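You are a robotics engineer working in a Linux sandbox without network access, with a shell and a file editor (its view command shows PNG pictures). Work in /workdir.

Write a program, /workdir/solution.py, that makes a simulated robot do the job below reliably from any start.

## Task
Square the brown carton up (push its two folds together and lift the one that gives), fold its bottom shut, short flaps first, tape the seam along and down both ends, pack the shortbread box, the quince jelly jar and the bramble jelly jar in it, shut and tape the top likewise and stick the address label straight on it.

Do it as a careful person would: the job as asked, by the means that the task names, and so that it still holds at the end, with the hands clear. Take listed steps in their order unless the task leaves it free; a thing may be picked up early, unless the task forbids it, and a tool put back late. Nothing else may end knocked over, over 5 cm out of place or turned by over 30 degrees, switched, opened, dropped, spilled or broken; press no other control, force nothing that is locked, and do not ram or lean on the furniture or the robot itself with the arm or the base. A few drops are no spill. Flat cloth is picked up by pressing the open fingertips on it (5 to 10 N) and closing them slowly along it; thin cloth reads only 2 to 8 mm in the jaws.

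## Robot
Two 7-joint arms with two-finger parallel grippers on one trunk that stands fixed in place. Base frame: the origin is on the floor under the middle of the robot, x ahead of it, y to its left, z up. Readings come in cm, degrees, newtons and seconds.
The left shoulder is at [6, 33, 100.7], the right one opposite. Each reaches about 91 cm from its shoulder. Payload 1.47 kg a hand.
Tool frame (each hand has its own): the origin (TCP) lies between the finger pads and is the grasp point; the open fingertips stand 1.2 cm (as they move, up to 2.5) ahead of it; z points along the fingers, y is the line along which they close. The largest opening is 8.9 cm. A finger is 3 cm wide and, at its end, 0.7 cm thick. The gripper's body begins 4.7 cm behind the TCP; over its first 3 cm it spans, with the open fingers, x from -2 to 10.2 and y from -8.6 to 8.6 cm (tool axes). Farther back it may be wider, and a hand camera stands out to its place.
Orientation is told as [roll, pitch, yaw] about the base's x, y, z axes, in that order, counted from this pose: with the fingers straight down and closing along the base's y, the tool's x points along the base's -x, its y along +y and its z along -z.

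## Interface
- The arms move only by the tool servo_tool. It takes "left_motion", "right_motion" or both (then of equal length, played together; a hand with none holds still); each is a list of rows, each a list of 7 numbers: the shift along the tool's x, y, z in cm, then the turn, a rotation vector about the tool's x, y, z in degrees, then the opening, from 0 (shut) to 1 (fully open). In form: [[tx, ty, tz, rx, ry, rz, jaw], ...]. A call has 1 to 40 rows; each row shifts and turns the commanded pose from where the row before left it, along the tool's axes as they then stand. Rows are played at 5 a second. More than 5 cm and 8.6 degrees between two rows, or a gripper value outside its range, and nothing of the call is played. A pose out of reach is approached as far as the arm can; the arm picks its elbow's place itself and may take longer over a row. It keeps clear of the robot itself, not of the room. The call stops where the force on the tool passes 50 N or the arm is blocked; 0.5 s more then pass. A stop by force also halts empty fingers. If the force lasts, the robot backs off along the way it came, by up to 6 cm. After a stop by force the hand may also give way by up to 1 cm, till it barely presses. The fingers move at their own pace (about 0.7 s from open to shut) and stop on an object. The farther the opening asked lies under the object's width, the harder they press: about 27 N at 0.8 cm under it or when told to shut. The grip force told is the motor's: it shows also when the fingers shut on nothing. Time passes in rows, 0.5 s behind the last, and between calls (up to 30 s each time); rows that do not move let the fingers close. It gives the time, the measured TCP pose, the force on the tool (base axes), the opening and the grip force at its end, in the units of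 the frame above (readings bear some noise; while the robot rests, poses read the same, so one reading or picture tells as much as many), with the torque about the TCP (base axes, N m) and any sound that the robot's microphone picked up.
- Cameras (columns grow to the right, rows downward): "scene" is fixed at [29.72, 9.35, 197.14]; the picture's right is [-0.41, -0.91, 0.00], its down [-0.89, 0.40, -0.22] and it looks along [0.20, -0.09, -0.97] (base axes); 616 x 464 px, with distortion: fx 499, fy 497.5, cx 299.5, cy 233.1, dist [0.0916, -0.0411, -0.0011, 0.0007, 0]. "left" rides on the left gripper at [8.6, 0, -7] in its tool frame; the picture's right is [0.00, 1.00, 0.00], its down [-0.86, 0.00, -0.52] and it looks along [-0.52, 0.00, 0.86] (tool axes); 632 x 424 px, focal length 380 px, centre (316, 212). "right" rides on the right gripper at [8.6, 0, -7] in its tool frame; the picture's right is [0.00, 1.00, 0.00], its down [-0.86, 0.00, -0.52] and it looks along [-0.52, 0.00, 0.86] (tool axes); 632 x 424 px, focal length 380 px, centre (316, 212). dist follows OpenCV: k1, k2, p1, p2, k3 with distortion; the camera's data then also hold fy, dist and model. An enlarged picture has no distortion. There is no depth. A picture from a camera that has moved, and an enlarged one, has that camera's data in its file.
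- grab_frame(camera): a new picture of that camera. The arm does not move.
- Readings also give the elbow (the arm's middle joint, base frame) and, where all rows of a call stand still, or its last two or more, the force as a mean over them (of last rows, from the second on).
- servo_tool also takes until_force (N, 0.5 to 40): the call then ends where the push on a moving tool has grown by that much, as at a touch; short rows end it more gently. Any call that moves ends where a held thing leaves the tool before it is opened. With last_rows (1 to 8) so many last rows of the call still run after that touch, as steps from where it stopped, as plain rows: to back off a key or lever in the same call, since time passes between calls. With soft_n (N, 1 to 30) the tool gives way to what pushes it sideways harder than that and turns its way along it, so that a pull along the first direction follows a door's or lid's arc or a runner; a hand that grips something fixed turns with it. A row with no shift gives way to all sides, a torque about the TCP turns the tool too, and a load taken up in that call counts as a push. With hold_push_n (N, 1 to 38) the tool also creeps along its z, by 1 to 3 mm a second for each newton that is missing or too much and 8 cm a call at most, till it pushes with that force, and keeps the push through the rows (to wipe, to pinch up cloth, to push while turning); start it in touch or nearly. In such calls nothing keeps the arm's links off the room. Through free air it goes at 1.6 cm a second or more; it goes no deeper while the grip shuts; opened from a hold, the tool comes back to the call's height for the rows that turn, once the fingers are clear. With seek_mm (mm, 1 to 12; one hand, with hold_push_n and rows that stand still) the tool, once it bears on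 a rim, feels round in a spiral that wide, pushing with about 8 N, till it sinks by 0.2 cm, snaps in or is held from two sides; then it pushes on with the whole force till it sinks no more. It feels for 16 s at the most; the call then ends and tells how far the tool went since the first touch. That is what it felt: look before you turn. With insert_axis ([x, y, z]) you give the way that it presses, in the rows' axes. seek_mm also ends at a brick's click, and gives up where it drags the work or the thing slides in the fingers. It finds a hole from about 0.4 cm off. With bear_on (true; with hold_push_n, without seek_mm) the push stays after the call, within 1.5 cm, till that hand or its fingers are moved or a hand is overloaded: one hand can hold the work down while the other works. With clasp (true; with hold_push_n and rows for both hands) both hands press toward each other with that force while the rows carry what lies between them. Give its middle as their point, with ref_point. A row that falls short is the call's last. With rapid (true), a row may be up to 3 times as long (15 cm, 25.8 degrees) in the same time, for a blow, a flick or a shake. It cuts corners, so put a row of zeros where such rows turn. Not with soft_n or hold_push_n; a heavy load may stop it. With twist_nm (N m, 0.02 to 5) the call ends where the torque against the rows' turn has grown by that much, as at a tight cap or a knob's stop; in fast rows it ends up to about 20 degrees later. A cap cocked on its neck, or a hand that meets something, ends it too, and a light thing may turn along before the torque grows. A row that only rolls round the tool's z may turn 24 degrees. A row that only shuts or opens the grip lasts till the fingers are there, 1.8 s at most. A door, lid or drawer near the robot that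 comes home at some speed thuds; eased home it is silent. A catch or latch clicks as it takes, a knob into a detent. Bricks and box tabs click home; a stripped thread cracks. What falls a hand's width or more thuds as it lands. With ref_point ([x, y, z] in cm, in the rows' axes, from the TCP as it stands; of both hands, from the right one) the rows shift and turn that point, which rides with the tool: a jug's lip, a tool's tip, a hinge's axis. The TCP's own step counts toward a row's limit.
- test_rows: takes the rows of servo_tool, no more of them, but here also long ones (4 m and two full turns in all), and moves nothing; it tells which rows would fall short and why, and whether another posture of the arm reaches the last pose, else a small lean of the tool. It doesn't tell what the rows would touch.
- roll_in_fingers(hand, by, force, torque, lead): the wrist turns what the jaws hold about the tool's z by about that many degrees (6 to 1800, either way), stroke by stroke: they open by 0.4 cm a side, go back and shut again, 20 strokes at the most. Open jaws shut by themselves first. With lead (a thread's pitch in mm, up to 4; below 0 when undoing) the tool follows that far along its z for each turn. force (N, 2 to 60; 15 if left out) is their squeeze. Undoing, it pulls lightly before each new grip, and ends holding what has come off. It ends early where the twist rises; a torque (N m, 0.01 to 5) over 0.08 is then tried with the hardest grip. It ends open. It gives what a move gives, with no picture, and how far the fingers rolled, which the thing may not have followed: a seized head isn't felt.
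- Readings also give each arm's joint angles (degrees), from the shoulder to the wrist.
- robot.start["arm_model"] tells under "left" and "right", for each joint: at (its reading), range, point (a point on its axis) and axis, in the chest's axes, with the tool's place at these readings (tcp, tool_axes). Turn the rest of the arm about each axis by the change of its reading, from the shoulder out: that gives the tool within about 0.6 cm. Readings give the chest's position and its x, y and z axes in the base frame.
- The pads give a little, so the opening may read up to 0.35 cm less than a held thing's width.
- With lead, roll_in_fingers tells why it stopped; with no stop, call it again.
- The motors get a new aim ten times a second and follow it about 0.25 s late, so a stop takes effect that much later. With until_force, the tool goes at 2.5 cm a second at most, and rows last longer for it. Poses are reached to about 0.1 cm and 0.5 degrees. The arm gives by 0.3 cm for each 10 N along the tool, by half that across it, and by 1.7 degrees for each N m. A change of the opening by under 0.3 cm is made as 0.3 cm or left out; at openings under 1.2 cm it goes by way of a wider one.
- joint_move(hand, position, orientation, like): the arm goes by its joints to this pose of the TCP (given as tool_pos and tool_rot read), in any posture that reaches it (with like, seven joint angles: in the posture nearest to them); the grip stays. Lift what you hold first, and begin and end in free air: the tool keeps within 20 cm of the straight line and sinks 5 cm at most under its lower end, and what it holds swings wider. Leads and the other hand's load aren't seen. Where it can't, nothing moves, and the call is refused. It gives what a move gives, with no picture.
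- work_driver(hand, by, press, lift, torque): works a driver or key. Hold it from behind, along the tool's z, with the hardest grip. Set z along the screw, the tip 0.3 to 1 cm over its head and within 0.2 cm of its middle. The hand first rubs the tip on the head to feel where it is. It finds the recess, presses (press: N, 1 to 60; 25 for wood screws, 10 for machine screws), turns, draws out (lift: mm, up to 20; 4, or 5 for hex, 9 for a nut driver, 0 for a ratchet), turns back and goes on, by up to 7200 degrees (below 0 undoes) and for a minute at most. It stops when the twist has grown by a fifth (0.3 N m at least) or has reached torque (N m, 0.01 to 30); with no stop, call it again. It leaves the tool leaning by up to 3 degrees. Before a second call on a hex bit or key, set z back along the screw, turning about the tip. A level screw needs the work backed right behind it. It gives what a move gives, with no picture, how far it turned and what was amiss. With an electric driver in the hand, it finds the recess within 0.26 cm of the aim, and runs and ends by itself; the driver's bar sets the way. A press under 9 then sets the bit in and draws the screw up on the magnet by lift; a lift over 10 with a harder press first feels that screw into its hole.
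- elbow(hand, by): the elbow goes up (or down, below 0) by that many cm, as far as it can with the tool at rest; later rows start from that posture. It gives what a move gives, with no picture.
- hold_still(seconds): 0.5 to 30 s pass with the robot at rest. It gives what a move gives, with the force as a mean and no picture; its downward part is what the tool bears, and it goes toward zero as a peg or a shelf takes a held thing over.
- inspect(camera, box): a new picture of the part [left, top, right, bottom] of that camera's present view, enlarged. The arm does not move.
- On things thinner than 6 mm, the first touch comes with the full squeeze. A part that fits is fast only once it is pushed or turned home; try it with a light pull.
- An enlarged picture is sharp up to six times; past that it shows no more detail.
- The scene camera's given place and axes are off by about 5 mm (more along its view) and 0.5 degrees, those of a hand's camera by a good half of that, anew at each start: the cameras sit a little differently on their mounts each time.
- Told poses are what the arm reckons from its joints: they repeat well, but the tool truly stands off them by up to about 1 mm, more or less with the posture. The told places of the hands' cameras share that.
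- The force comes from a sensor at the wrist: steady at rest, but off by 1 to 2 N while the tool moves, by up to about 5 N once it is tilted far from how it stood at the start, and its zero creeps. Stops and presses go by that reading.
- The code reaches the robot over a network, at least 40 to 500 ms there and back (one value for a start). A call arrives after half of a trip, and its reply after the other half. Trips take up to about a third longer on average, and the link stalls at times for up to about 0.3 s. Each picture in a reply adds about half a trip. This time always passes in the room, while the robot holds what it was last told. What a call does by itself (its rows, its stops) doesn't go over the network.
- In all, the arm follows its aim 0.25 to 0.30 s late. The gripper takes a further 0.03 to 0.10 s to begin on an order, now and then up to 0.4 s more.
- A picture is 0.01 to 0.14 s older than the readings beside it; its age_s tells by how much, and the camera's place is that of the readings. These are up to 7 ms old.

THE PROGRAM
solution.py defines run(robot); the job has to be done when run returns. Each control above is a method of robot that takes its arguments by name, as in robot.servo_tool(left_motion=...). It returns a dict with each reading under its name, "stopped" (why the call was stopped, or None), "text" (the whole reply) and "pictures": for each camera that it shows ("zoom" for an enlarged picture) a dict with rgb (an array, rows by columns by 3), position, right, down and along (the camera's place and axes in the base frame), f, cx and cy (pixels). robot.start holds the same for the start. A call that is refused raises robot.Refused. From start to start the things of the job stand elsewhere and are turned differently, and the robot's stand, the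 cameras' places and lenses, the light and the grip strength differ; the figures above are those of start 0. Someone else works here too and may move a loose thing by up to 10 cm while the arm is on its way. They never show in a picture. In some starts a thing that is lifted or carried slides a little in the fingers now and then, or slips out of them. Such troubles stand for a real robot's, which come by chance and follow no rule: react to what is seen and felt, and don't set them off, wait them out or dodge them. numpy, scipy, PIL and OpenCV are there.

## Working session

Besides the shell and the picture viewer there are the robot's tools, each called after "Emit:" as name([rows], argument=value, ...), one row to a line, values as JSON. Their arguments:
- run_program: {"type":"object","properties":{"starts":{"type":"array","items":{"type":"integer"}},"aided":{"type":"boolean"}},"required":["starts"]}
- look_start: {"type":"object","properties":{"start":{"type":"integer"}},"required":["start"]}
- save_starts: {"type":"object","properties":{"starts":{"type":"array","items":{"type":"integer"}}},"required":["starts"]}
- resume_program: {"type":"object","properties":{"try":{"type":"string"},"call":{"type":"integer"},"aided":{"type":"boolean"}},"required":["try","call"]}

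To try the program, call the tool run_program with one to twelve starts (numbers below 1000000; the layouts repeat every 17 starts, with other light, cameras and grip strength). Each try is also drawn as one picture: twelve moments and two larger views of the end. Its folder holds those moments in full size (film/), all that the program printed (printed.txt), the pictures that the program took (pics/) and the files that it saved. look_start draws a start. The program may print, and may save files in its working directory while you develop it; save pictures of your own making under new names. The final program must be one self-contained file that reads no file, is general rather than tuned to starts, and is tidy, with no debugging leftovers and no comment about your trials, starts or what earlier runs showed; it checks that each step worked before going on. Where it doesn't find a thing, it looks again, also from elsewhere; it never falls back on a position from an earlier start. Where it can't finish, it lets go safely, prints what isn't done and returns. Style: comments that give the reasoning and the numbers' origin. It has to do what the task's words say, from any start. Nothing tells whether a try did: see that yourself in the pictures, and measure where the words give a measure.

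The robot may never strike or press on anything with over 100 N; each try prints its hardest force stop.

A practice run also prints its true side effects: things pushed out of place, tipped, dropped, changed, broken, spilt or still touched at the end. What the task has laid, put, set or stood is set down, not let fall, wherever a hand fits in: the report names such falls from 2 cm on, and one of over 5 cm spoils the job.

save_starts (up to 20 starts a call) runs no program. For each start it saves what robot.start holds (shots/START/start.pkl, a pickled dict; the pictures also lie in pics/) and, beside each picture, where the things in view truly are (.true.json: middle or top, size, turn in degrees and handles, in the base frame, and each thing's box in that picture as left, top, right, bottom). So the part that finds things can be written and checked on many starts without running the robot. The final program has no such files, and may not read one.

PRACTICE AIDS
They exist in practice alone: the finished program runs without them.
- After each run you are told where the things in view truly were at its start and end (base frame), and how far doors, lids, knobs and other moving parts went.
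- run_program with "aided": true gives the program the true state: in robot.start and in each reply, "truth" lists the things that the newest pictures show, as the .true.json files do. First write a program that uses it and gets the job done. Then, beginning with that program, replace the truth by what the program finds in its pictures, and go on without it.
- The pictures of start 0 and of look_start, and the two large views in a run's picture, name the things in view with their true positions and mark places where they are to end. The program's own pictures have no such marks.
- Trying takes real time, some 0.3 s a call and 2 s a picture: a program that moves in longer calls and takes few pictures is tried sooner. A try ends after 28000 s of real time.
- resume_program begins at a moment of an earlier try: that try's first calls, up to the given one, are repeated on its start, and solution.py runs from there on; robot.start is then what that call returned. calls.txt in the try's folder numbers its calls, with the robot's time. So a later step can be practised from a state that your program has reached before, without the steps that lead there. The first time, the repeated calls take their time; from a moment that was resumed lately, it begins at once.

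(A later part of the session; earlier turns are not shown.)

```bash
cd /workdir; sed -n 1,480p src/p3_job.py
```

```text
# ---------------------------------------------------------------- the job

TABLE_HEIGHT = 74.0  # a standard bench; the first touch makes it exact
WORK_X = 61.5  # the carton is well on the table here, and both arms reach all its sides
CROSSWISE = -90  # the carton's yaw when its length runs from left to right
GOOD_MATCH = 0.72  # a true fit gives over 0.85, one on another thing under 0.6

# width is where the fingers grip, radius covers the footprint, lean is how far the hand leans
# on it, and slot is its place in the carton: along, across, and the hand's yaw to the carton.
Good = namedtuple("Good", "name shape width height radius lean slot")
GOODS = (Good("shortbread box", SHORTBREAD, 5.0, 4.5, 6.0, 0, (3.3, 0.0, 180)),
         Good("quince jelly jar", QUINCE, 4.5, 6.0, 2.6, 8, (-3.3, 2.95, 180)),
         Good("bramble jelly jar", BRAMBLE, 4.5, 6.0, 2.6, 8, (-3.3, -2.95, 0)))
UPRIGHT_REACH = 69.5  # from the shoulder, with the fingers straight down and the elbow still bent

# The gun is held from above near the front of its handle, as close to its centre of weight as
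# the fingers get. The lower edge of its nose and the roller's axle are given in the tool's frame.
GUN_LENGTH = 24.5  # from the middle of the handle to the nose
NOSE, ROLLER, ROLLER_RADIUS = vec(-21.7, 0, 3.1), vec(-20.5, -3.17, 0.2), 1.2
TAPE_DOWN = 4.2  # how far the tape goes down the ends: nearly half the wall


def carton_axes(yaw):
    """Along the carton, to the robot's right, and across it, away from the robot."""
    return heading(yaw), heading(yaw + 90)


def flap_stances(foot):
    """The upright carton from open to shut. A flap springs back by nearly half of its fold."""
    return [standing(foot, *flaps) for flaps in ((0, 0, 0), (50, 0, 0), (86, 50, 0), (86, 50, 50))]


def clasp(middle, yaw, gap, pitch, toe):
    """Both hands with their fingertips gap outside the short walls, toed in toward middle.

    Two spread fingertips a side hold the carton against turning between them.
    """
    along, across = carton_axes(yaw)
    poses = {}
    for hand, out, lift, inward in zip(HANDS, (-along, along), np.broadcast_to(pitch, 2), np.broadcast_to(toe, 2)):
        forward = across * sind(lift) - UP * cosd(lift)
        axes = frame(forward * cosd(inward) - out * sind(inward), out)
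        poses[hand] = tips_at(middle + out * (END + gap) + axes[:, 0] * HALF_FINGER, axes, 0.4)
    return poses


def on_nose(nose, yaw, pitch):
    """The right hand's pose with the gun's nose there, pointing along yaw and down by pitch."""
    axes = frame(-UP * cosd(pitch) - heading(yaw) * sind(pitch), UP * sind(pitch) - heading(yaw) * cosd(pitch))
    return Pose(nose - axes @ NOSE, axes, 0.6)


def gun_way(gun):
    """The right hand's poses from the lying gun till it hangs nose down, and its joints at the first.

    Held level, the gun's weight swivels it in the fingers. So it is stood up on its nose
    first, then turned half round, which unwinds the last joint, and raised.
    """
    nose = gun.at + heading(gun.yaw) * GUN_LENGTH
    way = [on_nose(nose, gun.yaw, 0)]
    way += [within_reach("right", on_nose(nose + UP * 0.3, gun.yaw, pitch)) for pitch in (2, 10, 20, 30, 40, 48)]
    nose = way[-1].at + way[-1].axes @ NOSE
    outward = bearing(nose - SHOULDER["right"])
    spin = wrap(outward - gun.yaw - 179) - 1  # where both ways are as long, the arm has more room to the right
    stations = [(4, gun.yaw + spin * s, 50) for s in np.linspace(0, 1, 7)] + [(7, outward + 180, 70), (10, outward + 180, 90)]
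    way += [within_reach("right", on_nose(nose + UP * up, yaw, pitch)) for up, yaw, pitch in stations]
    return way, (outward, 20, 0, 80, 0, 80, np.clip(spin, -165, 165))


def together(stations):
    return {hand: [poses[hand] for poses in stations] for hand in HANDS}


class Job:
    def __init__(self, robot):
        self.robot = robot
        self.arms = Arms(robot)
        self.table = TABLE_HEIGHT
        self.mounts = {hand: np.zeros(6) for hand in HANDS}
        self.views = []  # the newest pictures of the carton, while it has not been touched since
        self.carton = self.gun = self.gun_home = self.label = None
        self.goods = {}
        self.free = None  # the plan's cells where the table is bare
        self.put_back = None  # takes what a hand carries back to where it came from

    # ------------------------------------------------------------ looking

    def picture(self, hand):
        return View(self.robot.grab_frame(camera=hand)["pictures"][hand], self.mounts[hand])

    def look(self, **poses):
        """A picture from each of these poses; the hands then go back to their starting posture."""
        views = []
        for hand, pose in poses.items():
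            self.arms.ready("right" if hand == "left" else "left")
            self.arms.travel(hand, pose)
            views.append(self.picture(hand))
        self.arms.ready(hand)
        return views

    def stand_aside(self, hand, room=36):
        side = 1 if hand == "left" else -1
        y = side * max(side * self.carton.at[1] + room, 30)
        self.arms.travel(hand, Pose(vec(48, y, self.table + 37), rpy(0, 10, 180)))

    def overview(self, y):
        """High over the table's front edge: the picture takes in a strip 80 cm wide."""
        return camera_at(vec(48, y, self.table + 50), vec(60, y, self.table))

    def search(self, shape, name, hand, views=(), **limits):
        """Finds a thing anywhere on the table, with further overviews if the given ones fail."""
        side = 1 if hand == "left" else -1
        for y in (None, 30, 55, 8, 42):
            if y is not None:
                views = self.look(**{hand: self.overview(side * y)})
            if views:
                found = find(views, shape, self.table, vec(WORK_X, views[0].eye[1]), **limits)
                if found.match > GOOD_MATCH:
                    return found
        raise Failed(f"the {name} is not to be seen")

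    def carton_view(self, hand):
        """From the front and the side, so that the upright corners stand against the table."""
        x, y = min(self.carton.at[0], 66), self.carton.at[1]
        side = 1 if hand == "left" else -1
        return camera_at(vec(x - 17, y + 17 * side, self.table + 46), vec(x - 3, y + 2 * side, self.table + 6))

    def see_carton(self, *shapes):
        """Finds the carton in whichever of these stances fits best, and returns that one's number."""
        for again in (False, True):
            if again or not self.views:
                self.views = self.look(**{hand: self.carton_view(hand) for hand in HANDS})
            fits = [find(self.views, shape, self.table, self.carton.at, CROSSWISE, 30, 80) for shape in shapes]
            best = int(np.argmax([found.match for found in fits]))
            moved = flat_distance(fits[best].at, self.carton.at)
            if fits[best].match > GOOD_MATCH / 2:
                self.carton = fits[best]
            if fits[best].match > GOOD_MATCH and (again or moved < 12):
                return best
        raise Failed("the carton does not stand as it should")

    def survey(self):
        for hand in sorted(HANDS, key=lambda h: flat_distance(self.arms.aim[h].at, READY[h]), reverse=True):
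            self.arms.ready(hand)
        views = self.look(left=self.overview(28), right=self.overview(-30))
        self.free = sum(view.plan(view.masks["table"], self.table) for view in views) > 0.5
        self.carton = self.search(FLAT, "flat carton", "left", views, yaw=CROSSWISE, yaw_range=80)
        for good in GOODS:
            self.goods[good] = self.search(good.shape, good.name, "left", views[:1])
        self.gun = self.search(GUN, "tape gun", "right", views[1:])
        self.label = self.search(LABEL, "label", "right", views[1:])

    def feel_table(self):
        """Touches the table's top on the clear spot nearest to the middle of the work."""
        room = cv2.distanceTransform(self.free.astype(np.uint8), cv2.DIST_L2, 5) * PLAN_STEP
        far = np.hypot(PLAN_X[:, None] - 58, PLAN_Y[None] - self.gun.at[1] - 6)
        i, j = np.unravel_index(np.argmin(far + 1000 * (room < 3)), far.shape)
        hand = "left" if PLAN_Y[j] > 0 else "right"
        down = tips_at(vec(PLAN_X[i], PLAN_Y[j], self.table), rpy(0, 0, 180), 0)
        self.arms.travel(hand, shifted(down, UP * 18))
        self.arms.go(hand, shifted(down, UP * 4))
        if not self.arms.go(hand, shifted(down, -UP * 2), step=0.3, touch=3):
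            raise Setback("the table is not where it was seen")
        felt = self.arms.measured(hand).at[2] - down.at[2]
        self.arms.shift(hand, UP * 18)
        self.arms.ready(hand)
        self.table += felt

    # ------------------------------------------------------------ trying and checking

    def achieve(self, done, action, tries=3):
        """Repeats an action until a look shows that it has worked."""
        trouble = "it did not come out right"
        for _ in range(tries):
            if self.attempt(done):
                return
            try:
                action()
            except Setback as setback:
                trouble = str(setback)
                self.withdraw()
            self.views = []
        if not self.attempt(done):
            raise Failed(trouble)

    def attempt(self, action, tries=3):
        """Repeats an action that checks itself."""
        for _ in range(tries):
            try:
                return action()
            except Setback as setback:
                trouble = str(setback)
                self.views = []
                self.withdraw()
        raise Failed(trouble)

    def withdraw(self):
        """Brings both hands clear and empty. What one of them still carries goes back to its place."""
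        arms = self.arms
        for hand in sorted(HANDS, key=lambda h: h == arms.carrying):
            with contextlib.suppress(Setback):  # the other hand may still come clear
                if hand == arms.carrying:
                    self.put_back()
                here = arms.measured(hand)
                if here.at[2] < self.table + 26:
                    back = shifted(here, UP * 1.5 - here.axes[:, 2] * 4)
                    arms.go(hand, back, shifted(back, UP * max(0, self.table + 28 - back.at[2])), step=2)
                if arms.carrying:
                    self.stand_aside(hand, 50)
        for hand in HANDS:
            with contextlib.suppress(Setback):
                arms.ready(hand)

    # ------------------------------------------------------------ making room

    def work_y(self, beside_gun):
        """So far left of the gun's handle, but no farther right than the left arm reaches."""
        return max(self.gun.at[1] + beside_gun, -5)

    def in_the_way(self, x, y, radius):
        """Whether the flat carton, or the left hand at the carton's end, will pass over this spot.

        The hand and its camera stand out 28 cm from the carton's middle when it clasps.
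        """
        hand = (x - radius < WORK_X + 5) & (y - radius < self.work_y(31) + 28)
        card = (x - radius < WORK_X + 12) & (y - radius < self.work_y(32.5) + 13)
        return hand | card

    def extra_lean(self, good, at):
        """Leaning the hand brings the wrist nearer to the shoulder, for things beyond upright reach."""
        beyond = flat_distance(at, SHOULDER["left"]) - UPRIGHT_REACH
        return max(0, math.degrees(math.asin(np.clip(beyond / WRIST, -1, 0.7))) - good.lean)

    def needs_parking(self, good):
        found = self.goods[good]
        ends = [0] if good.shape.period == 0 else [-3.5, 3.5]  # the box counts as two discs
        discs = [found.at + heading(found.yaw) * end for end in ends]
        return self.extra_lean(good, found.at) > 1 or any(self.in_the_way(x, y, 2.8) for x, y, _ in discs)

    def parking_spot(self, good):
        """The nearest clear spot out of the way, and the height at which the good can get there."""
        x, y = np.meshgrid(PLAN_X, PLAN_Y, indexing="ij")
        start = self.goods[good].at
        room = cv2.distanceTransform(self.free.astype(np.uint8), cv2.DIST_L2, 5) * PLAN_STEP
        reach = np.hypot(x - SHOULDER["left"][0], y - SHOULDER["left"][1])
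        usable = (room > good.radius + 2) & (reach < UPRIGHT_REACH - 1) & ~self.in_the_way(x, y, good.radius + 0.7)
        length = np.maximum(np.hypot(x - start[0], y - start[1]), 0.1)
        crossed = np.zeros_like(usable)
        for other, found in self.goods.items():
            if other is not good:
                dx, dy = found.at[:2] - start[:2]
                usable &= np.hypot(x - found.at[0], y - found.at[1]) > good.radius + other.radius + 3
                share = np.clip(((x - start[0]) * dx + (y - start[1]) * dy) / length ** 2, 0, 1)
                crossed |= (np.hypot((x - start[0]) * share - dx, (y - start[1]) * share - dy)
                            < good.radius + other.radius + 1.5)
        if not usable.any():
            raise Failed(f"there is no room to put the {good.name} aside")
        best = np.unravel_index(np.argmin(np.where(usable, length + 10 * crossed, np.inf)), x.shape)
        return vec(x[best], y[best], self.table), 8 if crossed[best] else 2

    def mark_free(self, good):
        at = self.goods[good].at
        self.free |= (np.hypot(PLAN_X[:, None] - at[0], PLAN_Y[None] - at[1]) < good.radius + 3) & (
            PLAN_X[:, None] > PLAN_X[self.free.sum(1) > 40][0])

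    def make_room(self):
        for good in sorted(GOODS, key=lambda g: -self.goods[g].at[1]):
            self.achieve(lambda: not self.needs_parking(good), lambda: self.park(good))

    def park(self, good):
        start = self.pick(good)
        self.mark_free(good)
        spot, lift = self.parking_spot(good)
        end = start._replace(at=vec(*spot[:2], start.at[2]))
        self.arms.go("left", within_reach("left", shifted(start, UP * lift)), shifted(end, UP * lift), step=2)
        self.set_down(good, end)
        self.goods[good] = self.goods[good]._replace(at=spot)
        self.hover(good)
        self.arms.go("left", within_reach("left", shifted(self.arms.aim["left"], UP * 8)))

    # ------------------------------------------------------------ handling the goods

    def grasp_pose(self, good):
        """The left hand's pose on the good, and its axes once the good hangs square in the jaws."""
        found = self.goods[good]
        outward = bearing(found.at - SHOULDER["left"])
        if good.shape.period:
            yaw = outward + wrap(found.yaw - outward, 180)
        else:
            def clear(yaw):  # the open fingers stand 3.5 to 4.7 cm from the jar's axis
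                fingers = [found.at + heading(yaw + 90) * side for side in (-4.1, 4.1)]
                return min([4.5] + [flat_distance(f, o.at) for f in fingers for g, o in self.goods.items() if g is not good])
            yaw = max((outward + d for d in (0, 25, -25, 50, -50, 75)), key=clear)
        extra = self.extra_lean(good, found.at)
        axes = turn(np.cross(heading(outward), UP), extra) @ rpy(0, good.lean, 180 + yaw)
        at = vec(*found.at[:2], self.table + good.height + 0.6)  # high, to keep the hand above the flaps
        return Pose(at, axes, (good.width + 2.6) / STROKE), rpy(0, good.lean + extra * cosd(yaw - outward), 180 + yaw)

    def hover(self, good):
        """Brings the left hand over the good and finds it from there, until it stays where it was seen."""
        for _ in range(4):
            grasp, _ = self.grasp_pose(good)
            above = shifted(grasp, -grasp.axes[:, 2] * 9, 1)
            here = self.arms.aim["left"]
            if flat_distance(here.at, above.at) > 5 or np.trace(here.axes.T @ above.axes) < 2:  # turned by 60
                self.arms.go("left", within_reach("left", shifted(here, UP * max(0, self.table + 24 - here.at[2]))))
                self.arms.travel("left", above._replace(at=vec(*above.at[:2], self.table + 26)))
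            self.arms.go("left", within_reach("left", above))
            before = self.goods[good]
            found = find([self.picture("left")], good.shape, self.table, before.at, radius=14)
            if found.match < GOOD_MATCH:
                self.arms.go("left", within_reach("left", shifted(above, UP * 10)))
                self.goods[good] = self.search(good.shape, good.name, "left")
                continue
            self.goods[good] = found
            if flat_distance(found.at, before.at) < 2 and abs(wrap(found.yaw - before.yaw, 180)) < 30:
                return
        raise Setback(f"the {good.name} does not stay in its place")

    def pick(self, good):
        """Grips the good. Returns the hand's pose there, turned so that the good hangs upright."""
        self.hover(good)
        grasp, axes = self.grasp_pose(good)
        self.arms.go("left", shifted(grasp, -grasp.axes[:, 2] * 7))
        self.arms.approach(left=[grasp], step=1)
        self.arms.grip("left", (good.width - 1.2) / STROKE)
        if abs(self.arms.width("left") - good.width) > 0.7:
            self.arms.grip("left", 1)
            raise Setback(f"the fingers missed the {good.name}")
        self.arms.carrying = "left"
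        start = Pose(grasp.at, axes)

        def put_back():
            here, high = self.arms.aim["left"], self.table + 26
            way = shifted(here, UP * max(0, high - here.at[2])), shifted(start, UP * (high - start.at[2])), shifted(start, UP * 2)
            self.arms.go("left", *[within_reach("left", pose) for pose in way], step=3)
            self.set_down(good, start)
        self.put_back = put_back
        return start

    def set_down(self, good, pose, rise=9):
        """Lowers the good until it stands, lets go and lifts the hand."""
        self.arms.go("left", shifted(pose, -UP * 0.8), step=0.3, touch=3)
        self.arms.carrying = None
        self.arms.grip("left", (good.width + 1) / STROKE)
        self.arms.go("left", within_reach("left", shifted(self.arms.aim["left"], UP * rise)), step=2)

    def slot(self, good):
        along, across = carton_axes(self.carton.yaw)
        return self.carton.at + along * good.slot[0] + across * good.slot[1] + UP * 2 * BOARD

    def is_packed(self, good):
        """Whether the good's colour shows in the carton's mouth, on a patch of 3 square cm at least."""
        view, = self.look(left=camera_at(self.carton.at + vec(-4, 2, 44), self.carton.at))
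        mouth = block((0, 0, 2 * SHUT_END), (LENGTH, WIDTH, 0)) @ turn(UP, self.carton.yaw).T + self.carton.at
        pixels = np.sum(silhouette(view.size, [view.project(mouth)]) & view.masks[good.shape.colour])
        return pixels * (40 / view.focal) ** 2 > 3

    def pack(self, good):
        """Lowers the good into its slot.

        The hand is nearly as wide as the carton is long, so the slots lie near the middle. Its
        camera stays outside the nearest long flap, and its lean keeps its body inside that flap.
        """
        arms = self.arms
        self.see_carton(standing(SHUT_END))
        if good not in self.goods:
            self.goods[good] = self.search(good.shape, good.name, "left")
        if self.extra_lean(good, self.goods[good].at) > 1:
            self.park(good)
        start = self.pick(good)
        first, last = bearing(start.axes[:, 0]) + 180, self.carton.yaw + 90 + good.slot[2]
        end = Pose(self.slot(good) + UP * (start.at[2] - self.table), rpy(0, good.lean, last))
        clear = UP * (SHUT_END + OPEN_END + 2)  # over the standing flaps
        inward = (self.carton.at - self.slot(good)) * vec(0.5, 0.5, 0)
        between = Pose((start.at + end.at) / 2 + clear, rpy(0, good.lean, (first + last) / 2))
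        way = shifted(start, UP * 3), shifted(start, clear), between, shifted(end, clear + inward)
        arms.go("left", *[within_reach("left", pose) for pose in way], step=3, swing=7)
        for nudge in (0, 0.5, -0.5):  # the carton's width is the tight measure
            target = shifted(end, carton_axes(self.carton.yaw)[1] * nudge)
            arms.go("left", shifted(target, UP * 11 + inward), shifted(target, UP * 8), shifted(target, UP * 1.2),
                    step=1, touch=5)
            if arms.aim["left"].at[2] < target.at[2] + 2:
                self.set_down(good, target, rise=20)
                del self.goods[good]
                return
            arms.shift("left", UP * 4, step=2)
        arms.go("left", shifted(end, clear + inward), between, step=3)
        raise Setback(f"the {good.name} does not go into its place")

    # ------------------------------------------------------------ squaring the carton

    def flat_is_placed(self):
        self.see_carton(FLAT)
        goal = vec(WORK_X, self.work_y(32.5))
        return flat_distance(self.carton.at, goal) < 1.5 and abs(self.carton.yaw - CROSSWISE) < 7

    def place_flat(self):
        """Slides the flat carton, under the fingertips of both hands, to where they reach its folds."""
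        arms, yaw = self.arms, self.carton.yaw
        start = self.carton.at + heading(yaw) * WIDTH / 2
        end = vec(WORK_X, self.work_y(32.5) - WIDTH / 2, self.table)

        def station(share, up):
            """The hands lean toward their shoulders, for reach."""
            poses = {}
            for hand, side in zip(HANDS, (-10, 10)):
                point = start + (end - start) * share + heading(yaw + (CROSSWISE - yaw) * share) * side
                outward = heading(bearing(start - SHOULDER[hand]))
                axes = frame(outward * sind(25) - UP * cosd(25), outward)
                poses[hand] = tips_at(point + UP * (2 * BOARD + up) + axes[:, 0] * HALF_FINGER, axes, 0)
            return poses
        arms.move(**together([station(0, 18), station(0, 9)]))
        arms.approach(**together([station(0, 1)]), step=1)
        depth = {hand: arms.press(hand, UP, 8, arms.force(hand)) - 1 for hand in HANDS}
        way = together([station(share, 0) for share in np.linspace(0, 1, 5)])
        arms.move(**{hand: [shifted(pose, -UP * depth[hand]) for pose in way[hand]] for hand in HANDS}, step=2)
        arms.move(**together([station(1, 16)]))

    def calibrate(self):
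        """Sees the flat carton from three sides with each camera, and corrects the cameras' mounts."""
        middle = self.carton.at + heading(self.carton.yaw) * WIDTH / 2
        views = list(self.views)
        for back, aside, height, spin in ((9, 22, 42, 75), (12, 14, 40, -25)):
            views += self.look(**{hand: camera_at(middle + vec(-back, aside * side, height), middle + vec(-1, 4 * side, 0),
                                                  heading(-spin * side)) for hand, side in zip(HANDS, (1, -1))})
        found = fit(views, FLAT, self.table, vec(*self.carton.at[:2], self.carton.yaw), list(self.mounts.values()))
        if found.match < GOOD_MATCH:  # the carton has been moved meanwhile
            for mount in self.mounts.values():
                mount[:] = 0
            raise Setback("the pictures of the flat carton do not agree")
        self.carton = found

    def square(self):
        """Pushes the two folds together and lifts the right one, which gives.

        The left fingertips brace the left fold. The creases spring back by 45 degrees, so the
        right hand leans the carton on, past square, as far as the creases go.
        """
        arms, origin = self.arms, self.carton.at
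        along, across = carton_axes(self.carton.yaw)
        give = 0.103  # cm that each arm yields sideways to one newton, at this reach
        first, left_fold = self.carton.form[0], -LENGTH / 2
        slide = 10 if first < 10 else 0  # it is let slide to the right, to keep the left hand off the goods

        def brace(s, tilt=6, z=0.0):
            axes = frame(along * sind(tilt) - UP * cosd(tilt), -along)
            corner = origin + along * s + UP * (z + 2 * HALF_FINGER * sind(tilt) - 0.05)
            return tips_at(corner + axes[:, 0] * HALF_FINGER, axes, 0.5)

        def lifter(s, z, tilt=13, gap=6):
            """The right hand with the pad of its outer finger at s and z."""
            axes = frame(-along * sind(tilt) - UP * cosd(tilt), across)
            pad = origin + along * s + UP * z
            return tips_at(pad - (along * cosd(tilt) - UP * sind(tilt)) * gap / 2, axes, gap / STROKE)

        def astride(skew, slid, push, down, tilt, gap=3.5):
            """The right hand astride the lifted fold: one fingertip on each wall."""
            r = WIDTH - gap * sind(tilt) / sind(skew) * min(1, (skew - 16) / 45)
            return lifter(slid + LENGTH / 2 + r * cosd(skew) + BOARD * sind(skew) - push,
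                          2 * BOARD + r * sind(skew) - down, tilt, gap)

        def station(skew, slack=0.0, up=0.0):
            """Both hands at that skew. The push that it takes falls as the walls rise."""
            force, slid, tilt, gap = (np.interp(skew, (25, 35, 45, 65, 85), column) for column in (
                (17, 12, 10, 8, 6), vec(0, 0.1, 0.3, 0.7, 1) * slide, (14, 18, 22, 28, 30), (6, 5.5, 5, 4, 3.5)))
            push = -slack or force * give
            lean = max(6, skew - 64)  # the brace leans away from the rising wall
            rise = 2 * HALF_FINGER * sind(lean) * cosd(skew) / sind(skew) if skew > 60 else 0
            return {"left": brace(slid + left_fold + push + rise - 0.3 * sind(skew), lean, up),
                    "right": astride(skew, slid, push, -up, tilt, gap)}

        def flat_station(angle, push, up=0.0):
            return {"left": brace(left_fold + push, z=up),
                    "right": lifter(LENGTH / 2 + WIDTH * cosd(angle) - push, 2 * BOARD + WIDTH * sind(angle) + up)}

        if first < 10:
            arms.move(**together([flat_station(0, -1, up) for up in (16, 9)]))
            arms.approach(**together([flat_station(0, -1, 1.2)]), step=1)
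```

```bash
cd /workdir; sed -n 481,969p src/p3_job.py
```

```text
            arms.move(**together([flat_station(0, -1, 0.05)]), step=0.6)
            push = 26 * give  # the pad has to carry the fold by friction alone at first
            arms.move(**together([flat_station(0, push)]), step=0.6)
            arms.move(**together([flat_station(angle, push) for angle in (8, 16)]), step=0.5)
        else:  # an earlier attempt has left it half open
            arms.move(**together([station(first, 2, up) for up in (18, 9)]))
            arms.approach(**together([station(first, 2, 1.2)]), step=1)
            arms.move(**together([station(first, 1.5, 0.05)]), step=0.6)
        # The jaws lag behind the arms, so each stretch is a call of its own.
        for stretch in ((25, 35, 45, 55, 65), (75, 85, 92)):
            if stretch[-1] > first:
                arms.move(**together([station(skew) for skew in stretch if skew > first]), step=1.2)
        # From here the right hand alone holds the carton, by pressing it onto the table.
        arms.go("right", astride(92, slide, 0.6, 1.3, 30), step=0.6)
        arms.go("left", brace(slide - 11.8, 28), brace(slide - 14, 28, 3), brace(slide - 17, 10, 20), step=2)
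        arms.go("left", Pose(vec(45, origin[1] + 24, self.table + 28), rpy(0, 0, 180)))
        for last in (107, 122, 137):
            arms.go("right", *[astride(a, slide, 0.5, np.interp(a, (92, 115, 148), (1.3, 0.7, 0.4)), min(30, 90 - a / 2))
                               for a in (last - 10, last - 5, last)], step=1)
        arms.go("right", *[astride(a, slide, 0, 0, min(30, 90 - a / 2)) for a in (128, 117, 105, 92)],
                astride(88, slide, -2, -4, 30), astride(88, slide, -4, -12, 20), step=1.5)
        self.carton = self.carton._replace(at=origin + along * slide)

    # ------------------------------------------------------------ turning and moving the carton

    def tumble(self, goal, ahead, below):
        """Clasps the short walls and turns the carton's near side up.

        ahead and below are how far it reaches from the walls' middle, away from the robot and down.
        """
        arms, yaw = self.arms, self.carton.yaw
        along, across = carton_axes(yaw)
        offset, toe, pitch, squeeze = 1.5, 45, 65, 0.9  # the offset keeps the hands clear of the table
        start = self.carton.at + UP * (below + offset) - across * offset
        if below == SIDE:  # on its side it may still lean
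            start += along * (below + offset) * cosd(self.carton.form[0])
        end = vec(*goal, self.table + ahead + offset - 0.1)
        arms.move(**together([clasp(start + UP * 16 - across * 3, yaw, 4, 30, toe), clasp(start + UP * 8, yaw, 3, pitch, toe)]))
        arms.approach(**together([clasp(start, yaw, 2, pitch, toe)]), step=1)
        self.squeeze(clasp(start, yaw, -squeeze, pitch, toe))
        stations = []
        for s in np.linspace(0, 1, 7):  # the lowest corner stays 1.2 cm above the table
            height = self.table + (below + offset) * cosd(90 * s) + (ahead + offset) * sind(90 * s) + 1.2
            stations.append(clasp(vec(*(start + (end - start) * s)[:2], height), yaw + (CROSSWISE - yaw) * s,
                                  -squeeze, pitch - 90 * s, toe))
        self.carton = self.carton._replace(at=vec(*goal, self.table))
        arms.move(**together(stations + [clasp(end, CROSSWISE, -squeeze, pitch - 90, toe)]), step=1.5)
        arms.move(**together([clasp(end, CROSSWISE, 1, pitch - 90, toe)]), step=0.7)
        arms.move(**together([clasp(end, CROSSWISE, 3, pitch - 90, toe), clasp(end + UP * 16, CROSSWISE, 5, 0, toe)]))

    def squeeze(self, poses):
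        """Closes the clasp, and checks that both hands feel the carton between them."""
        arms = self.arms
        before = {hand: arms.force(hand) for hand in HANDS}
        arms.move(**together([poses]), step=0.8)
        apart = unit(poses["left"].at - poses["right"].at)
        felt = [(arms.force(hand) - before[hand]) @ apart * side for hand, side in zip(HANDS, (1, -1))]
        if not 2 < np.mean(felt) < 22:
            arms.move(**{hand: [shifted(poses[hand], apart * side * 4)] for hand, side in zip(HANDS, (1, -1))}, step=1)
            raise Setback("the hands did not get hold of the carton")

    def turn_over(self, before, after, ahead, below):
        def goal():
            return WORK_X + 1, self.work_y(31)  # it settles a little toward the robot
        self.achieve(lambda: self.see_carton(before, after) == 1, lambda: self.tumble(goal(), ahead, below))

    def bring(self, stances, y, yaw):
        """Has the carton, which is in one of these upright stances, stand at that place and yaw."""
        goal = vec(WORK_X, y, self.table)

        def there():
            self.see_carton(*stances)
            return flat_distance(self.carton.at, goal) < 2.5 and abs(self.carton.yaw - yaw) < 5
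        self.achieve(there, lambda: self.carry(goal, yaw, stances[0].level + 0.8))

    def carry(self, goal, yaw, height):
        arms, start, first = self.arms, self.carton.at + UP * height, self.carton.yaw
        end, squeeze = goal + UP * height, 0.7

        def station(middle, yaw, gap):  # these leans suit both arms at any yaw that is needed
            return clasp(middle, yaw, gap, (15, 50), (40, 35))
        arms.move(**together([station(start + UP * 18, first, 4), station(start + UP * 10, first, 3)]))
        arms.approach(**together([station(start + UP * 3, first, 2.5), station(start, first, 1.5)]), step=1)
        self.squeeze(station(start, first, -squeeze))
        self.carton = self.carton._replace(at=goal)
        arms.move(**together([station(start + (end - start) * s + UP, first + (yaw - first) * s, -squeeze)
                              for s in np.linspace(0, 1, 6)] + [station(end - UP * 0.1, yaw, -squeeze)]), step=1.5)
        arms.move(**together([station(end, yaw, 1)]), step=0.7)
        arms.move(**together([station(end, yaw, 2.5), station(end + UP * 18, yaw, 4)]))

    # ------------------------------------------------------------ folding the flaps

    def at_mouth(self, foot):
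        """Gives points by their place outward from the middle, across and up from the short flaps' creases."""
        along, across = carton_axes(self.carton.yaw)
        middle = self.carton.at + UP * (foot + SHORT_WALL / 2)
        outward = {"left": -along, "right": along}
        return outward, across, lambda hand, out, x, z: middle + outward[hand] * out + across * x + UP * z

    def fold_short_flaps(self, foot):
        """Pushes both short flaps in, past level, which takes most of the spring out of their creases."""
        outward, across, point = self.at_mouth(foot)

        def poke(angle, r, up=0.0):
            """Both hands' shut fingertips on the flaps at that angle, r from the creases."""
            off = BOARD + 0.65 * abs(cosd(angle + 20))  # the board, and half the fingertips
            s, z = LENGTH / 2 - r * sind(angle) + off * cosd(angle), r * cosd(angle) + off * sind(angle) + up
            return {hand: tips_at(point(hand, s, 0, z), frame(-UP * cosd(20) - out * sind(20), across), 0)
                    for hand, out in outward.items()}
        self.arms.move(**together([poke(-30, 6, 12), poke(-30, 6, 6)]))
        self.arms.approach(**together([poke(-25, 6)]), step=1)
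        # The fingertips slide toward the creases, so that their friction holds the carton down.
        self.arms.move(**together([poke(angle, r) for angle, r in ((-5, 5.5), (15, 4.9), (30, 4.5), (45, 4.2), (60, 4.0),
                                                                   (80, 3.9), (100, 3.9), (110, 3.9))]), step=0.8)
        self.arms.move(**together([poke(110, 3.9, 6), poke(-20, 6, 6), poke(-30, 6, 12)]), step=1.5)

    def fold_long_flaps(self, foot):
        """Folds the far and then the near long flap over the short ones.

        A long flap jams on a short one that has sprung up. So each hand comes in from its end
        with the jaws spread, holds its short flap down with one finger, and closes the other
        finger over the long flap. The two hands' sideways pushes cancel.
        """
        arms = self.arms
        outward, across, point = self.at_mouth(foot)

        def span(hand, near, far, down):
            """The hand with the lower inner corners of its fingertips at near and far."""
            under = np.cross(unit(far - near), outward[hand])
            under *= -np.sign(under[2])
            axes = frame(under * cosd(66) - outward[hand] * sind(66), under)  # flatter, the camera meets the wall
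            jaw = min(1, np.linalg.norm(far - near) / STROKE)
            return tips_at((near + far) / 2 - axes[:, 0] * HALF_FINGER - UP * down, axes, jaw)

        def on_flap(angle, r):
            """Across and up, for a point outside the far flap, r from its crease."""
            return (WIDTH / 2 - r * sind(angle) + BOARD * cosd(angle), 0.4 + r * cosd(angle) + BOARD * sind(angle))

        def spread(hand, out, z, down=0.0, roll=8):
            near = point(hand, out, -1.1, z)
            return span(hand, near, near + (across * cosd(roll) + UP * sind(roll)) * STROKE, down)

        def far_flap(hand, angle, r, z=-0.4, down=1.5):
            return span(hand, point(hand, 8.5, -1.1, z), point(hand, 8.5, *on_flap(angle, r)), down)

        def near_flap(hand, angle, r, down=2.0, out=8, room=0):
            x, z = on_flap(angle, r)
            return span(hand, point(hand, out, -x - room, z), point(hand, out, 1.3 - room, 0.85), down)

        def both(pose, *stations):
            return {hand: [pose(hand, *station) for station in stations] for hand in HANDS}

        arms.move(**both(spread, (17, 12), (16, 6)))
        arms.approach(**both(spread, (15, 2.6), (8.5, 2.6)), step=1)
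        arms.move(**both(spread, (8.5, -0.4, 1.5, 12)), step=0.8)
        # The jaws lag behind the arms, so each stretch is a call of its own.
        for stretch in ([(-15, 2.3), (0, 2.5), (15, 3.0), (30, 3.4)], [(45, 3.6), (60, 3.5)],
                        [(75, 3.4), (88, 3.4)], [(90, 3.4, 1.6, 1)]):
            arms.move(**both(far_flap, *stretch), step=0.5, swing=3)
        for hand in HANDS:  # one hand at a time changes its hold; the other keeps the far flap down
            here = arms.aim[hand]
            arms.go(hand, shifted(here, UP * 2.5), shifted(here, UP * 2.5 + outward[hand] * 6))
            arms.go(hand, *[near_flap(hand, -25, 2.4, -1, 14, 1.5)] * 3)
            arms.go(hand, near_flap(hand, -25, 2.4, -1, 8, 1.5), step=2)
            arms.go(hand, near_flap(hand, -25, 2.4, -0.5), near_flap(hand, -22, 2.4), step=0.5)
        for stretch in ([(0, 3.2), (15, 3.9), (30, 4.3)], [(45, 4.3), (60, 4.0)], [(75, 3.6), (90, 3.3)]):
            arms.move(**both(near_flap, *stretch), step=0.5, swing=3)
        arms.move(**{hand: [shifted(arms.aim[hand], UP * z + outward[hand] * s) for z, s in ((3, 0), (5, 1), (7, 7), (16, 9))]
                     for hand in HANDS}, step=1.5)

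    def flaps_in(self, foot):
        """Whether the near, right, far and left flap are folded in, by the outline that agrees best."""
        self.see_carton(*flap_stances(foot))
        seen = self.carton

        def match(flap, angle):
            form = seen.form.copy()
            form[flap] = angle
            return agreement(self.views, standing(foot), placed(standing(foot), self.table, *seen.at[:2], seen.yaw, *form))
        return [max((-10, 0, 10, 35, 50, 70, 90), key=lambda angle: match(flap, angle)) > 30 for flap in (1, 2, 3, 4)]

    def fold_shut(self, foot):
        def in_place(fold):
            self.bring(flap_stances(foot), self.work_y(31), CROSSWISE)
            fold(foot)
        self.achieve(lambda: all(self.flaps_in(foot)[1::2]), lambda: in_place(self.fold_short_flaps))
        self.achieve(lambda: all(self.flaps_in(foot)), lambda: in_place(self.fold_long_flaps))

    # ------------------------------------------------------------ the tape gun

    def pick_gun(self):
        arms = self.arms
        for _ in range(4):
            before = self.gun
            way, joints = gun_way(before)
            arms.travel("right", shifted(way[0], UP * 20 + way[0].axes[:, 0] * 4, 1), joints)
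            self.gun = find([self.picture("right")], GUN, self.table, before.at, before.yaw, 14, 40)
            if self.gun.match < GOOD_MATCH:
                self.gun = self.search(GUN, "tape gun", "right")
            elif flat_distance(self.gun.at, before.at) < 2 and abs(wrap(self.gun.yaw - before.yaw)) < 10:
                break
        else:
            raise Setback("the tape gun does not stay in its place")
        way = gun_way(self.gun)[0]
        arms.go("right", shifted(way[0], UP * 7))
        arms.approach(right=way[:1], step=1)
        arms.grip("right", 0)
        if abs(arms.width("right") - 2.0) > 0.6:
            arms.grip("right", 0.6)
            raise Setback("the fingers missed the gun's handle")
        arms.carrying, self.put_back = "right", self.return_gun
        self.gun_home = self.gun_home or self.gun
        gripped = self.handle_area()
        arms.go("right", *way[1:], step=2, swing=5)
        if abs(self.handle_area() / gripped - 1) > 0.5:
            raise Setback("the tape gun has slid in the fingers")

    def handle_area(self):
        """How large the held gun's handle looks: 1.3 percent more for each degree that it swivels."""
        return self.picture("right").masks["red"][:200].sum()

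    def return_gun(self):
        """Lays the gun down where it was first taken up, from wherever the hand is."""
        arms, here = self.arms, self.arms.aim["right"]
        way = gun_way(self.gun_home)[0]
        if flat_distance(here.at, way[-1].at) > 15 and here.axes[2, 2] > -0.5:  # it is at the carton
            high = max(here.at[2], self.table + 42)
            arms.go("right", *[pose._replace(at=vec(*pose.at[:2], high)) for pose in (here, way[-1])], swing=6)
        else:
            way = way[:1 + np.argmax([np.trace(pose.axes.T @ here.axes) for pose in way])]
        arms.go("right", *way[:0:-1], step=2, swing=5)
        arms.go("right", shifted(way[0], -UP * 0.5), step=0.3, touch=5)
        arms.carrying = None
        arms.grip("right", 0.6)
        arms.shift("right", UP * 22)
        arms.ready("right")
        self.gun = self.gun_home

    def run_tape(self, foot):
        """Rolls the tape up the right end, along the seam and down the left end, and cuts it.

        The tape takes where the roller presses with over 4 N. The left hand holds the carton all
        the while: ahead of the roller at first, then behind it.
        """
        arms = self.arms
        top = self.carton.at + UP * (foot + SHUT_END)
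        ahead = -heading(self.carton.yaw)
        wall = END + ROLLER_RADIUS
        place = vec(0, 0, 0)  # the roller's aim: along the seam, above the top, and the gun's lean

        def gun_at(s, z, lean):
            barrel, side = ahead * sind(lean) - UP * cosd(lean), np.cross(UP, ahead)
            axes = frame(-side, -barrel)
            # At the first end the wrist hangs low; skewing the gun lifts it over the label's stand.
            low = self.table + 21 - (top + UP * z - axes @ ROLLER)[2]
            if lean > 0 and low > 0:
                axes = turn(ahead, math.degrees(math.asin(low / WRIST))) @ axes
            return Pose(top + ahead * s + UP * z - axes @ ROLLER, axes)

        def roll(*stations, step=0.7, swing=3):
            arms.go("right", *[gun_at(*station) for station in stations], step=step, swing=swing)
            place[:] = stations[-1]

        def bear(normal, force, stiffness):
            gone = arms.press("right", ahead * normal[0] + UP * normal[1], force, zero, stiffness)
            place[:2] -= vec(*normal) * gone

        def hold(pose, force):
            arms.go("left", shifted(pose, UP * 12), shifted(pose, UP * 5))
            arms.go("left", shifted(pose, UP * 1.5), step=1)
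            arms.go("left", shifted(pose, -UP * 0.3), step=0.7)
            arms.press("left", UP, force, left_zero)
            arms.shift("left", (arms.force("left") - left_zero) * vec(0.08, 0.08, 0))  # eases the sideways push
            arms.press("left", UP, force, left_zero)

        # The spread fingertips come down on both long flaps at once.
        axes = frame(-UP * cosd(40) - ahead * sind(40), ahead)
        first_hold = tips_at(top + ahead * 9 - axes[:, 0] * HALF_FINGER, axes, 0.5)
        arms.travel("left", shifted(first_hold, UP * 16))
        left_zero = arms.force("left")
        hold(first_hold, 15)

        # A steep lean keeps the wall's push from prying the jaws open; the roll must clear the table.
        lean = 60 if foot > SHUT_END else 52
        roll((-wall - 6, 0, 35), step=3, swing=6)
        roll((-wall - 2.5, -TAPE_DOWN, lean), step=2)
        roll((-wall - 0.8, -TAPE_DOWN, lean))
        zero = arms.force("right")
        arms.heard.clear()
        bear((-1, 0), 6.5, 12)
        roll((place[0], -2.4, lean))
        bear((-1, 0), 6.5, 12)
        here = arms.measured("right")
        error = (here.at + here.axes @ ROLLER - top) @ ahead + wall
        roll((place[0], -0.8, lean))
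        roll((error - 11.5, 0.1, lean), (error - 11.1, 0.65, lean - 5), (error - 10.5, 0.9, lean - 12), (error - 10, 1, 0), step=0.4)
        for s in (-10, -4, 2):
            if s > -10:
                roll((s, place[1], -9), step=1)  # at this lean the push passes through the grip
            bear((0, 1), 9, 20)

        # The tape now holds the flaps. The left hand makes way, and comes back over the gun.
        here = arms.aim["left"]
        aside = Pose(vec(52, top[1] + 50, self.table + 38), rpy(0, 20, 180))
        arms.go("left", shifted(here, UP * 4), shifted(here, UP * 8 + ahead * 4), aside)
        bear((0, 1), 9, 20)
        roll((9, place[1], -9), step=1)
        roll((9, place[1] + 0.25, -40), (9, place[1] + 0.1, -70))
        axes = frame(-UP * cosd(18) - ahead * sind(18), -ahead)
        second_hold = tips_at(top + axes[:, 0] * HALF_FINGER, axes, 1)  # wide, where the walls bear the push
        crossing = Pose(vec(58, top[1] + 20, self.table + 46), axes, 1)
        arms.go("left", crossing, shifted(second_hold, UP * 14))
        left_zero = arms.force("left")
        hold(second_hold, 18)
        bear((0, 1), 5.5, 8)
        roll((error + 10.2, place[1], -70))
        # The roller goes round the last edge with some room, or it catches on the flaps' ends.
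        roll((error + 11.3, 1.1, -72), (error + 12.4, 0.5, -80), (error + 12.6, -1.6, -80), step=0.5)
        for z in (-1.6, -3.0, -TAPE_DOWN):
            if z < -1.6:
                roll((place[0], z, -80))
            bear((1, 0), 6, 12)
        # Raising the handle brings the blade against the carton.
        end, before = place[0], len(arms.heard)
        for lean in (-55, -45, -40, -35):
            roll((end + 0.3, -TAPE_DOWN, lean))
            if "snap" in arms.heard[before:]:
                break
        roll((end + 3.5, -TAPE_DOWN, -45), (end + 3.5, -TAPE_DOWN, -78), step=1.5, swing=6)
        arms.go("left", shifted(arms.aim["left"], UP * 15), crossing, aside)
        roll((end + 3.5, 4, -55), (end - 4, 10, -10), step=3, swing=6)

    def tape_holds(self, foot):
        """Whether tape covers the whole seam, on both flaps, and runs 3 cm down both ends."""
        along, across = carton_axes(self.carton.yaw)
        top = self.carton.at + UP * (foot + SHUT_END)
        ends = {"left": -along, "right": along}
        views = self.look(**{hand: camera_at(top + out * 25 - across * 12 + UP * 25, top + out * 4 - across * 2)
                             for hand, out in ends.items()})

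        def taped(view, places, offsets):
            """Tape is more orange than card by 0.7 to 1.1; glare may halve that."""
            orange = view.red - view.blue
            strip, card = (view.sample(orange, view.project(np.array([[p + across * x for x in xs] for p in places])))
                           for xs in (offsets, (-5.3, 5.3)))
            return strip - card.min(1, keepdims=True) > 0.35

        seam = [top + along * s for s in np.linspace(-9.5, 9.5, 20)]
        covered = np.any([taped(view, seam, (-0.8, 0.8)) for view in views], 0).mean()
        down = [taped(view, [top + out * END - UP * z for z in (1, 2, 3)], (-1, 0, 1)).any(1).all()
                for view, out in zip(views, ends.values())]
        return covered > 0.9 and all(down)

    def tape(self, foot):
        """The seam is set square to the right arm, which then reaches both its ends alike."""
        y = self.work_y(27.5)
        stances = standing(foot, 86, 50, 50), standing(foot, 90, 90, 90, 3)

        def action():
            self.bring(stances, y, bearing(vec(WORK_X, y) - SHOULDER["right"][:2]) - 90)
            self.pick_gun()
            self.run_tape(foot)
            self.return_gun()

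        def done():
            self.bring(stances, self.work_y(31), CROSSWISE)
            return self.tape_holds(foot)
        self.achieve(done, action)

    # ------------------------------------------------------------ the label

    def stick_label(self):
        """Takes the label by its free end and lays it along the near top flap."""
        arms = self.arms
        self.see_carton(standing(SHUT_END, 90, 90, 90, 3))
        self.views = []
        self.stand_aside("left")
        pinched = 3.2  # from the label's middle to the fingertips

        def pinch(point, along, tilt, jaw):
            return tips_at(point, frame(along * cosd(tilt) - UP * sind(tilt), np.cross(along, UP)), jaw)

        at = self.label.at
        views = self.look(right=camera_at(vec(min(at[0] - 8, 58), at[1], self.table + 34), at + UP * 4))
        self.label = self.search(LABEL, "label", "right", views)
        outward = bearing(self.label.at - SHOULDER["right"])
        along = heading(outward + wrap(self.label.yaw - outward, 180))
        tip = self.label.at + UP * (self.label.form[0] + 0.2) - along * pinched
        start = pinch(tip - along * 6 + UP * 3, along, 20, 0.25)
        arms.travel("right", shifted(start, UP * 12), (outward - 10, 30, 0, 110, 0, -20, 90))
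        arms.go("right", start, start)
        arms.approach(right=[pinch(tip - along * 2.5 + UP * 0.4, along, 20, 0.25), pinch(tip, along, 20, 0.25)], step=1)
        arms.grip("right", 0)
        arms.carrying, self.put_back = "right", lambda: None
        arms.go("right", pinch(tip + UP * 6, along, 20, 0), pinch(tip + UP * 18, along, 20, 0), step=1.5)

        lengthwise, across = carton_axes(self.carton.yaw)
        along = -lengthwise
        middle = self.carton.at + UP * 2 * SHUT_END - across * WIDTH / 4
        tip = middle - along * pinched
        arms.go("right", pinch(vec(56, (tip[1] + self.label.at[1]) / 2, self.table + 26), heading(50), 25, 0),
                pinch(tip + UP * 10, along, 25, 0), swing=6)
        # The hanging end touches first and sticks; the hand then sinks on an arc round it.
        arms.go("right", pinch(tip + UP * 5.4 + along * 1.3, along, 25, 0), step=1)
        arms.go("right", pinch(tip + UP * 4.4 + along * 1.2, along, 25, 0), pinch(tip + UP * 3.1 + along * 0.7, along, 25, 0),
                pinch(tip + UP * 1.6 + along * 0.2, along, 35, 0), step=0.5)

        def dab(s, side=0.0):
            return tips_at(middle + along * s + across * side, frame(-UP * cosd(25) - along * sind(25), across), 0)
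        arms.go("left", shifted(dab(8), UP * 14), shifted(dab(4), UP * 2))
        zero = arms.force("left")
        arms.go("left", dab(4), step=0.7)
        depth = arms.press("left", UP, 8, zero)
        arms.carrying = None
        arms.grip("right", 0.15)
        arms.go("right", pinch(tip + UP * 2.6 - along * 3, along, 35, 0.15), pinch(tip + UP * 5 - along * 8, along, 35, 0.15), step=0.7)
        arms.go("right", pinch(tip + UP * 16 - along * 18, along, 35, 0.15))
        # It is dabbed, not wiped: a wipe would drag the carton along.
        for s in (4.2, 2.1, 0, -2.1, -4.2):
            for side in (-1.2, 1.2):
                arms.go("left", shifted(arms.aim["left"], UP * 2), shifted(dab(s, side), UP * 1.5),
                        shifted(dab(s, side), -UP * (depth + 0.1)), step=0.8)
        arms.shift("left", UP * 14)
        arms.ready("right")

    # ------------------------------------------------------------ all of it

    def prepare(self):
        self.attempt(self.survey)
        self.attempt(self.feel_table)
        self.make_room()

    def square_up(self):
        def lay_out():
            self.achieve(self.flat_is_placed, self.place_flat, tries=4)

        def first_look():
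            lay_out()
            self.calibrate()

        def action():
            if self.carton.form[0] < 10:
                lay_out()
            self.square()

        def squared():
            self.see_carton(FLAT, lying(45, 20), SQUARED)
            return self.carton.form[0] > 72  # the clasp and the short flaps do the rest
        self.attempt(first_look)
        self.achieve(squared, action, tries=4)

    def fold_bottom(self):
        self.turn_over(SQUARED, standing(OPEN_END), OPEN_END, SIDE)
        self.fold_shut(OPEN_END)

    def stand_upright(self):
        on_side = lying(90, 1, far_shut=True)
        self.turn_over(standing(OPEN_END, 90, 90, 90, 3), on_side, SIDE, OPEN_END)
        self.turn_over(on_side, standing(SHUT_END), SHUT_END, SIDE)

    def pack_all(self):
        self.stand_upright()
        for good in GOODS:
            self.achieve(lambda: self.is_packed(good), lambda: self.pack(good))
            self.goods.pop(good, None)

    def steps(self):
        return [("finding the things", self.prepare),
                ("squaring the carton", self.square_up),
                ("folding the bottom", self.fold_bottom),
                ("taping the bottom", lambda: self.tape(OPEN_END)),
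                ("packing", self.pack_all),
                ("folding the top", lambda: self.fold_shut(SHUT_END)),
                ("taping the top", lambda: self.tape(SHUT_END)),
                ("sticking the label on", lambda: self.attempt(self.stick_label))]


def run(robot):
    job = Job(robot)
    steps = job.steps()
    for number, (_, step) in enumerate(steps):
        try:
            step()
        except (Failed, Setback) as trouble:
            job.withdraw()
            print(f"Stopped, since {trouble}. Not done: {', '.join(name for name, _ in steps[number:])}.")
            return
    job.withdraw()
    print("The carton is packed, taped and labelled.")
```

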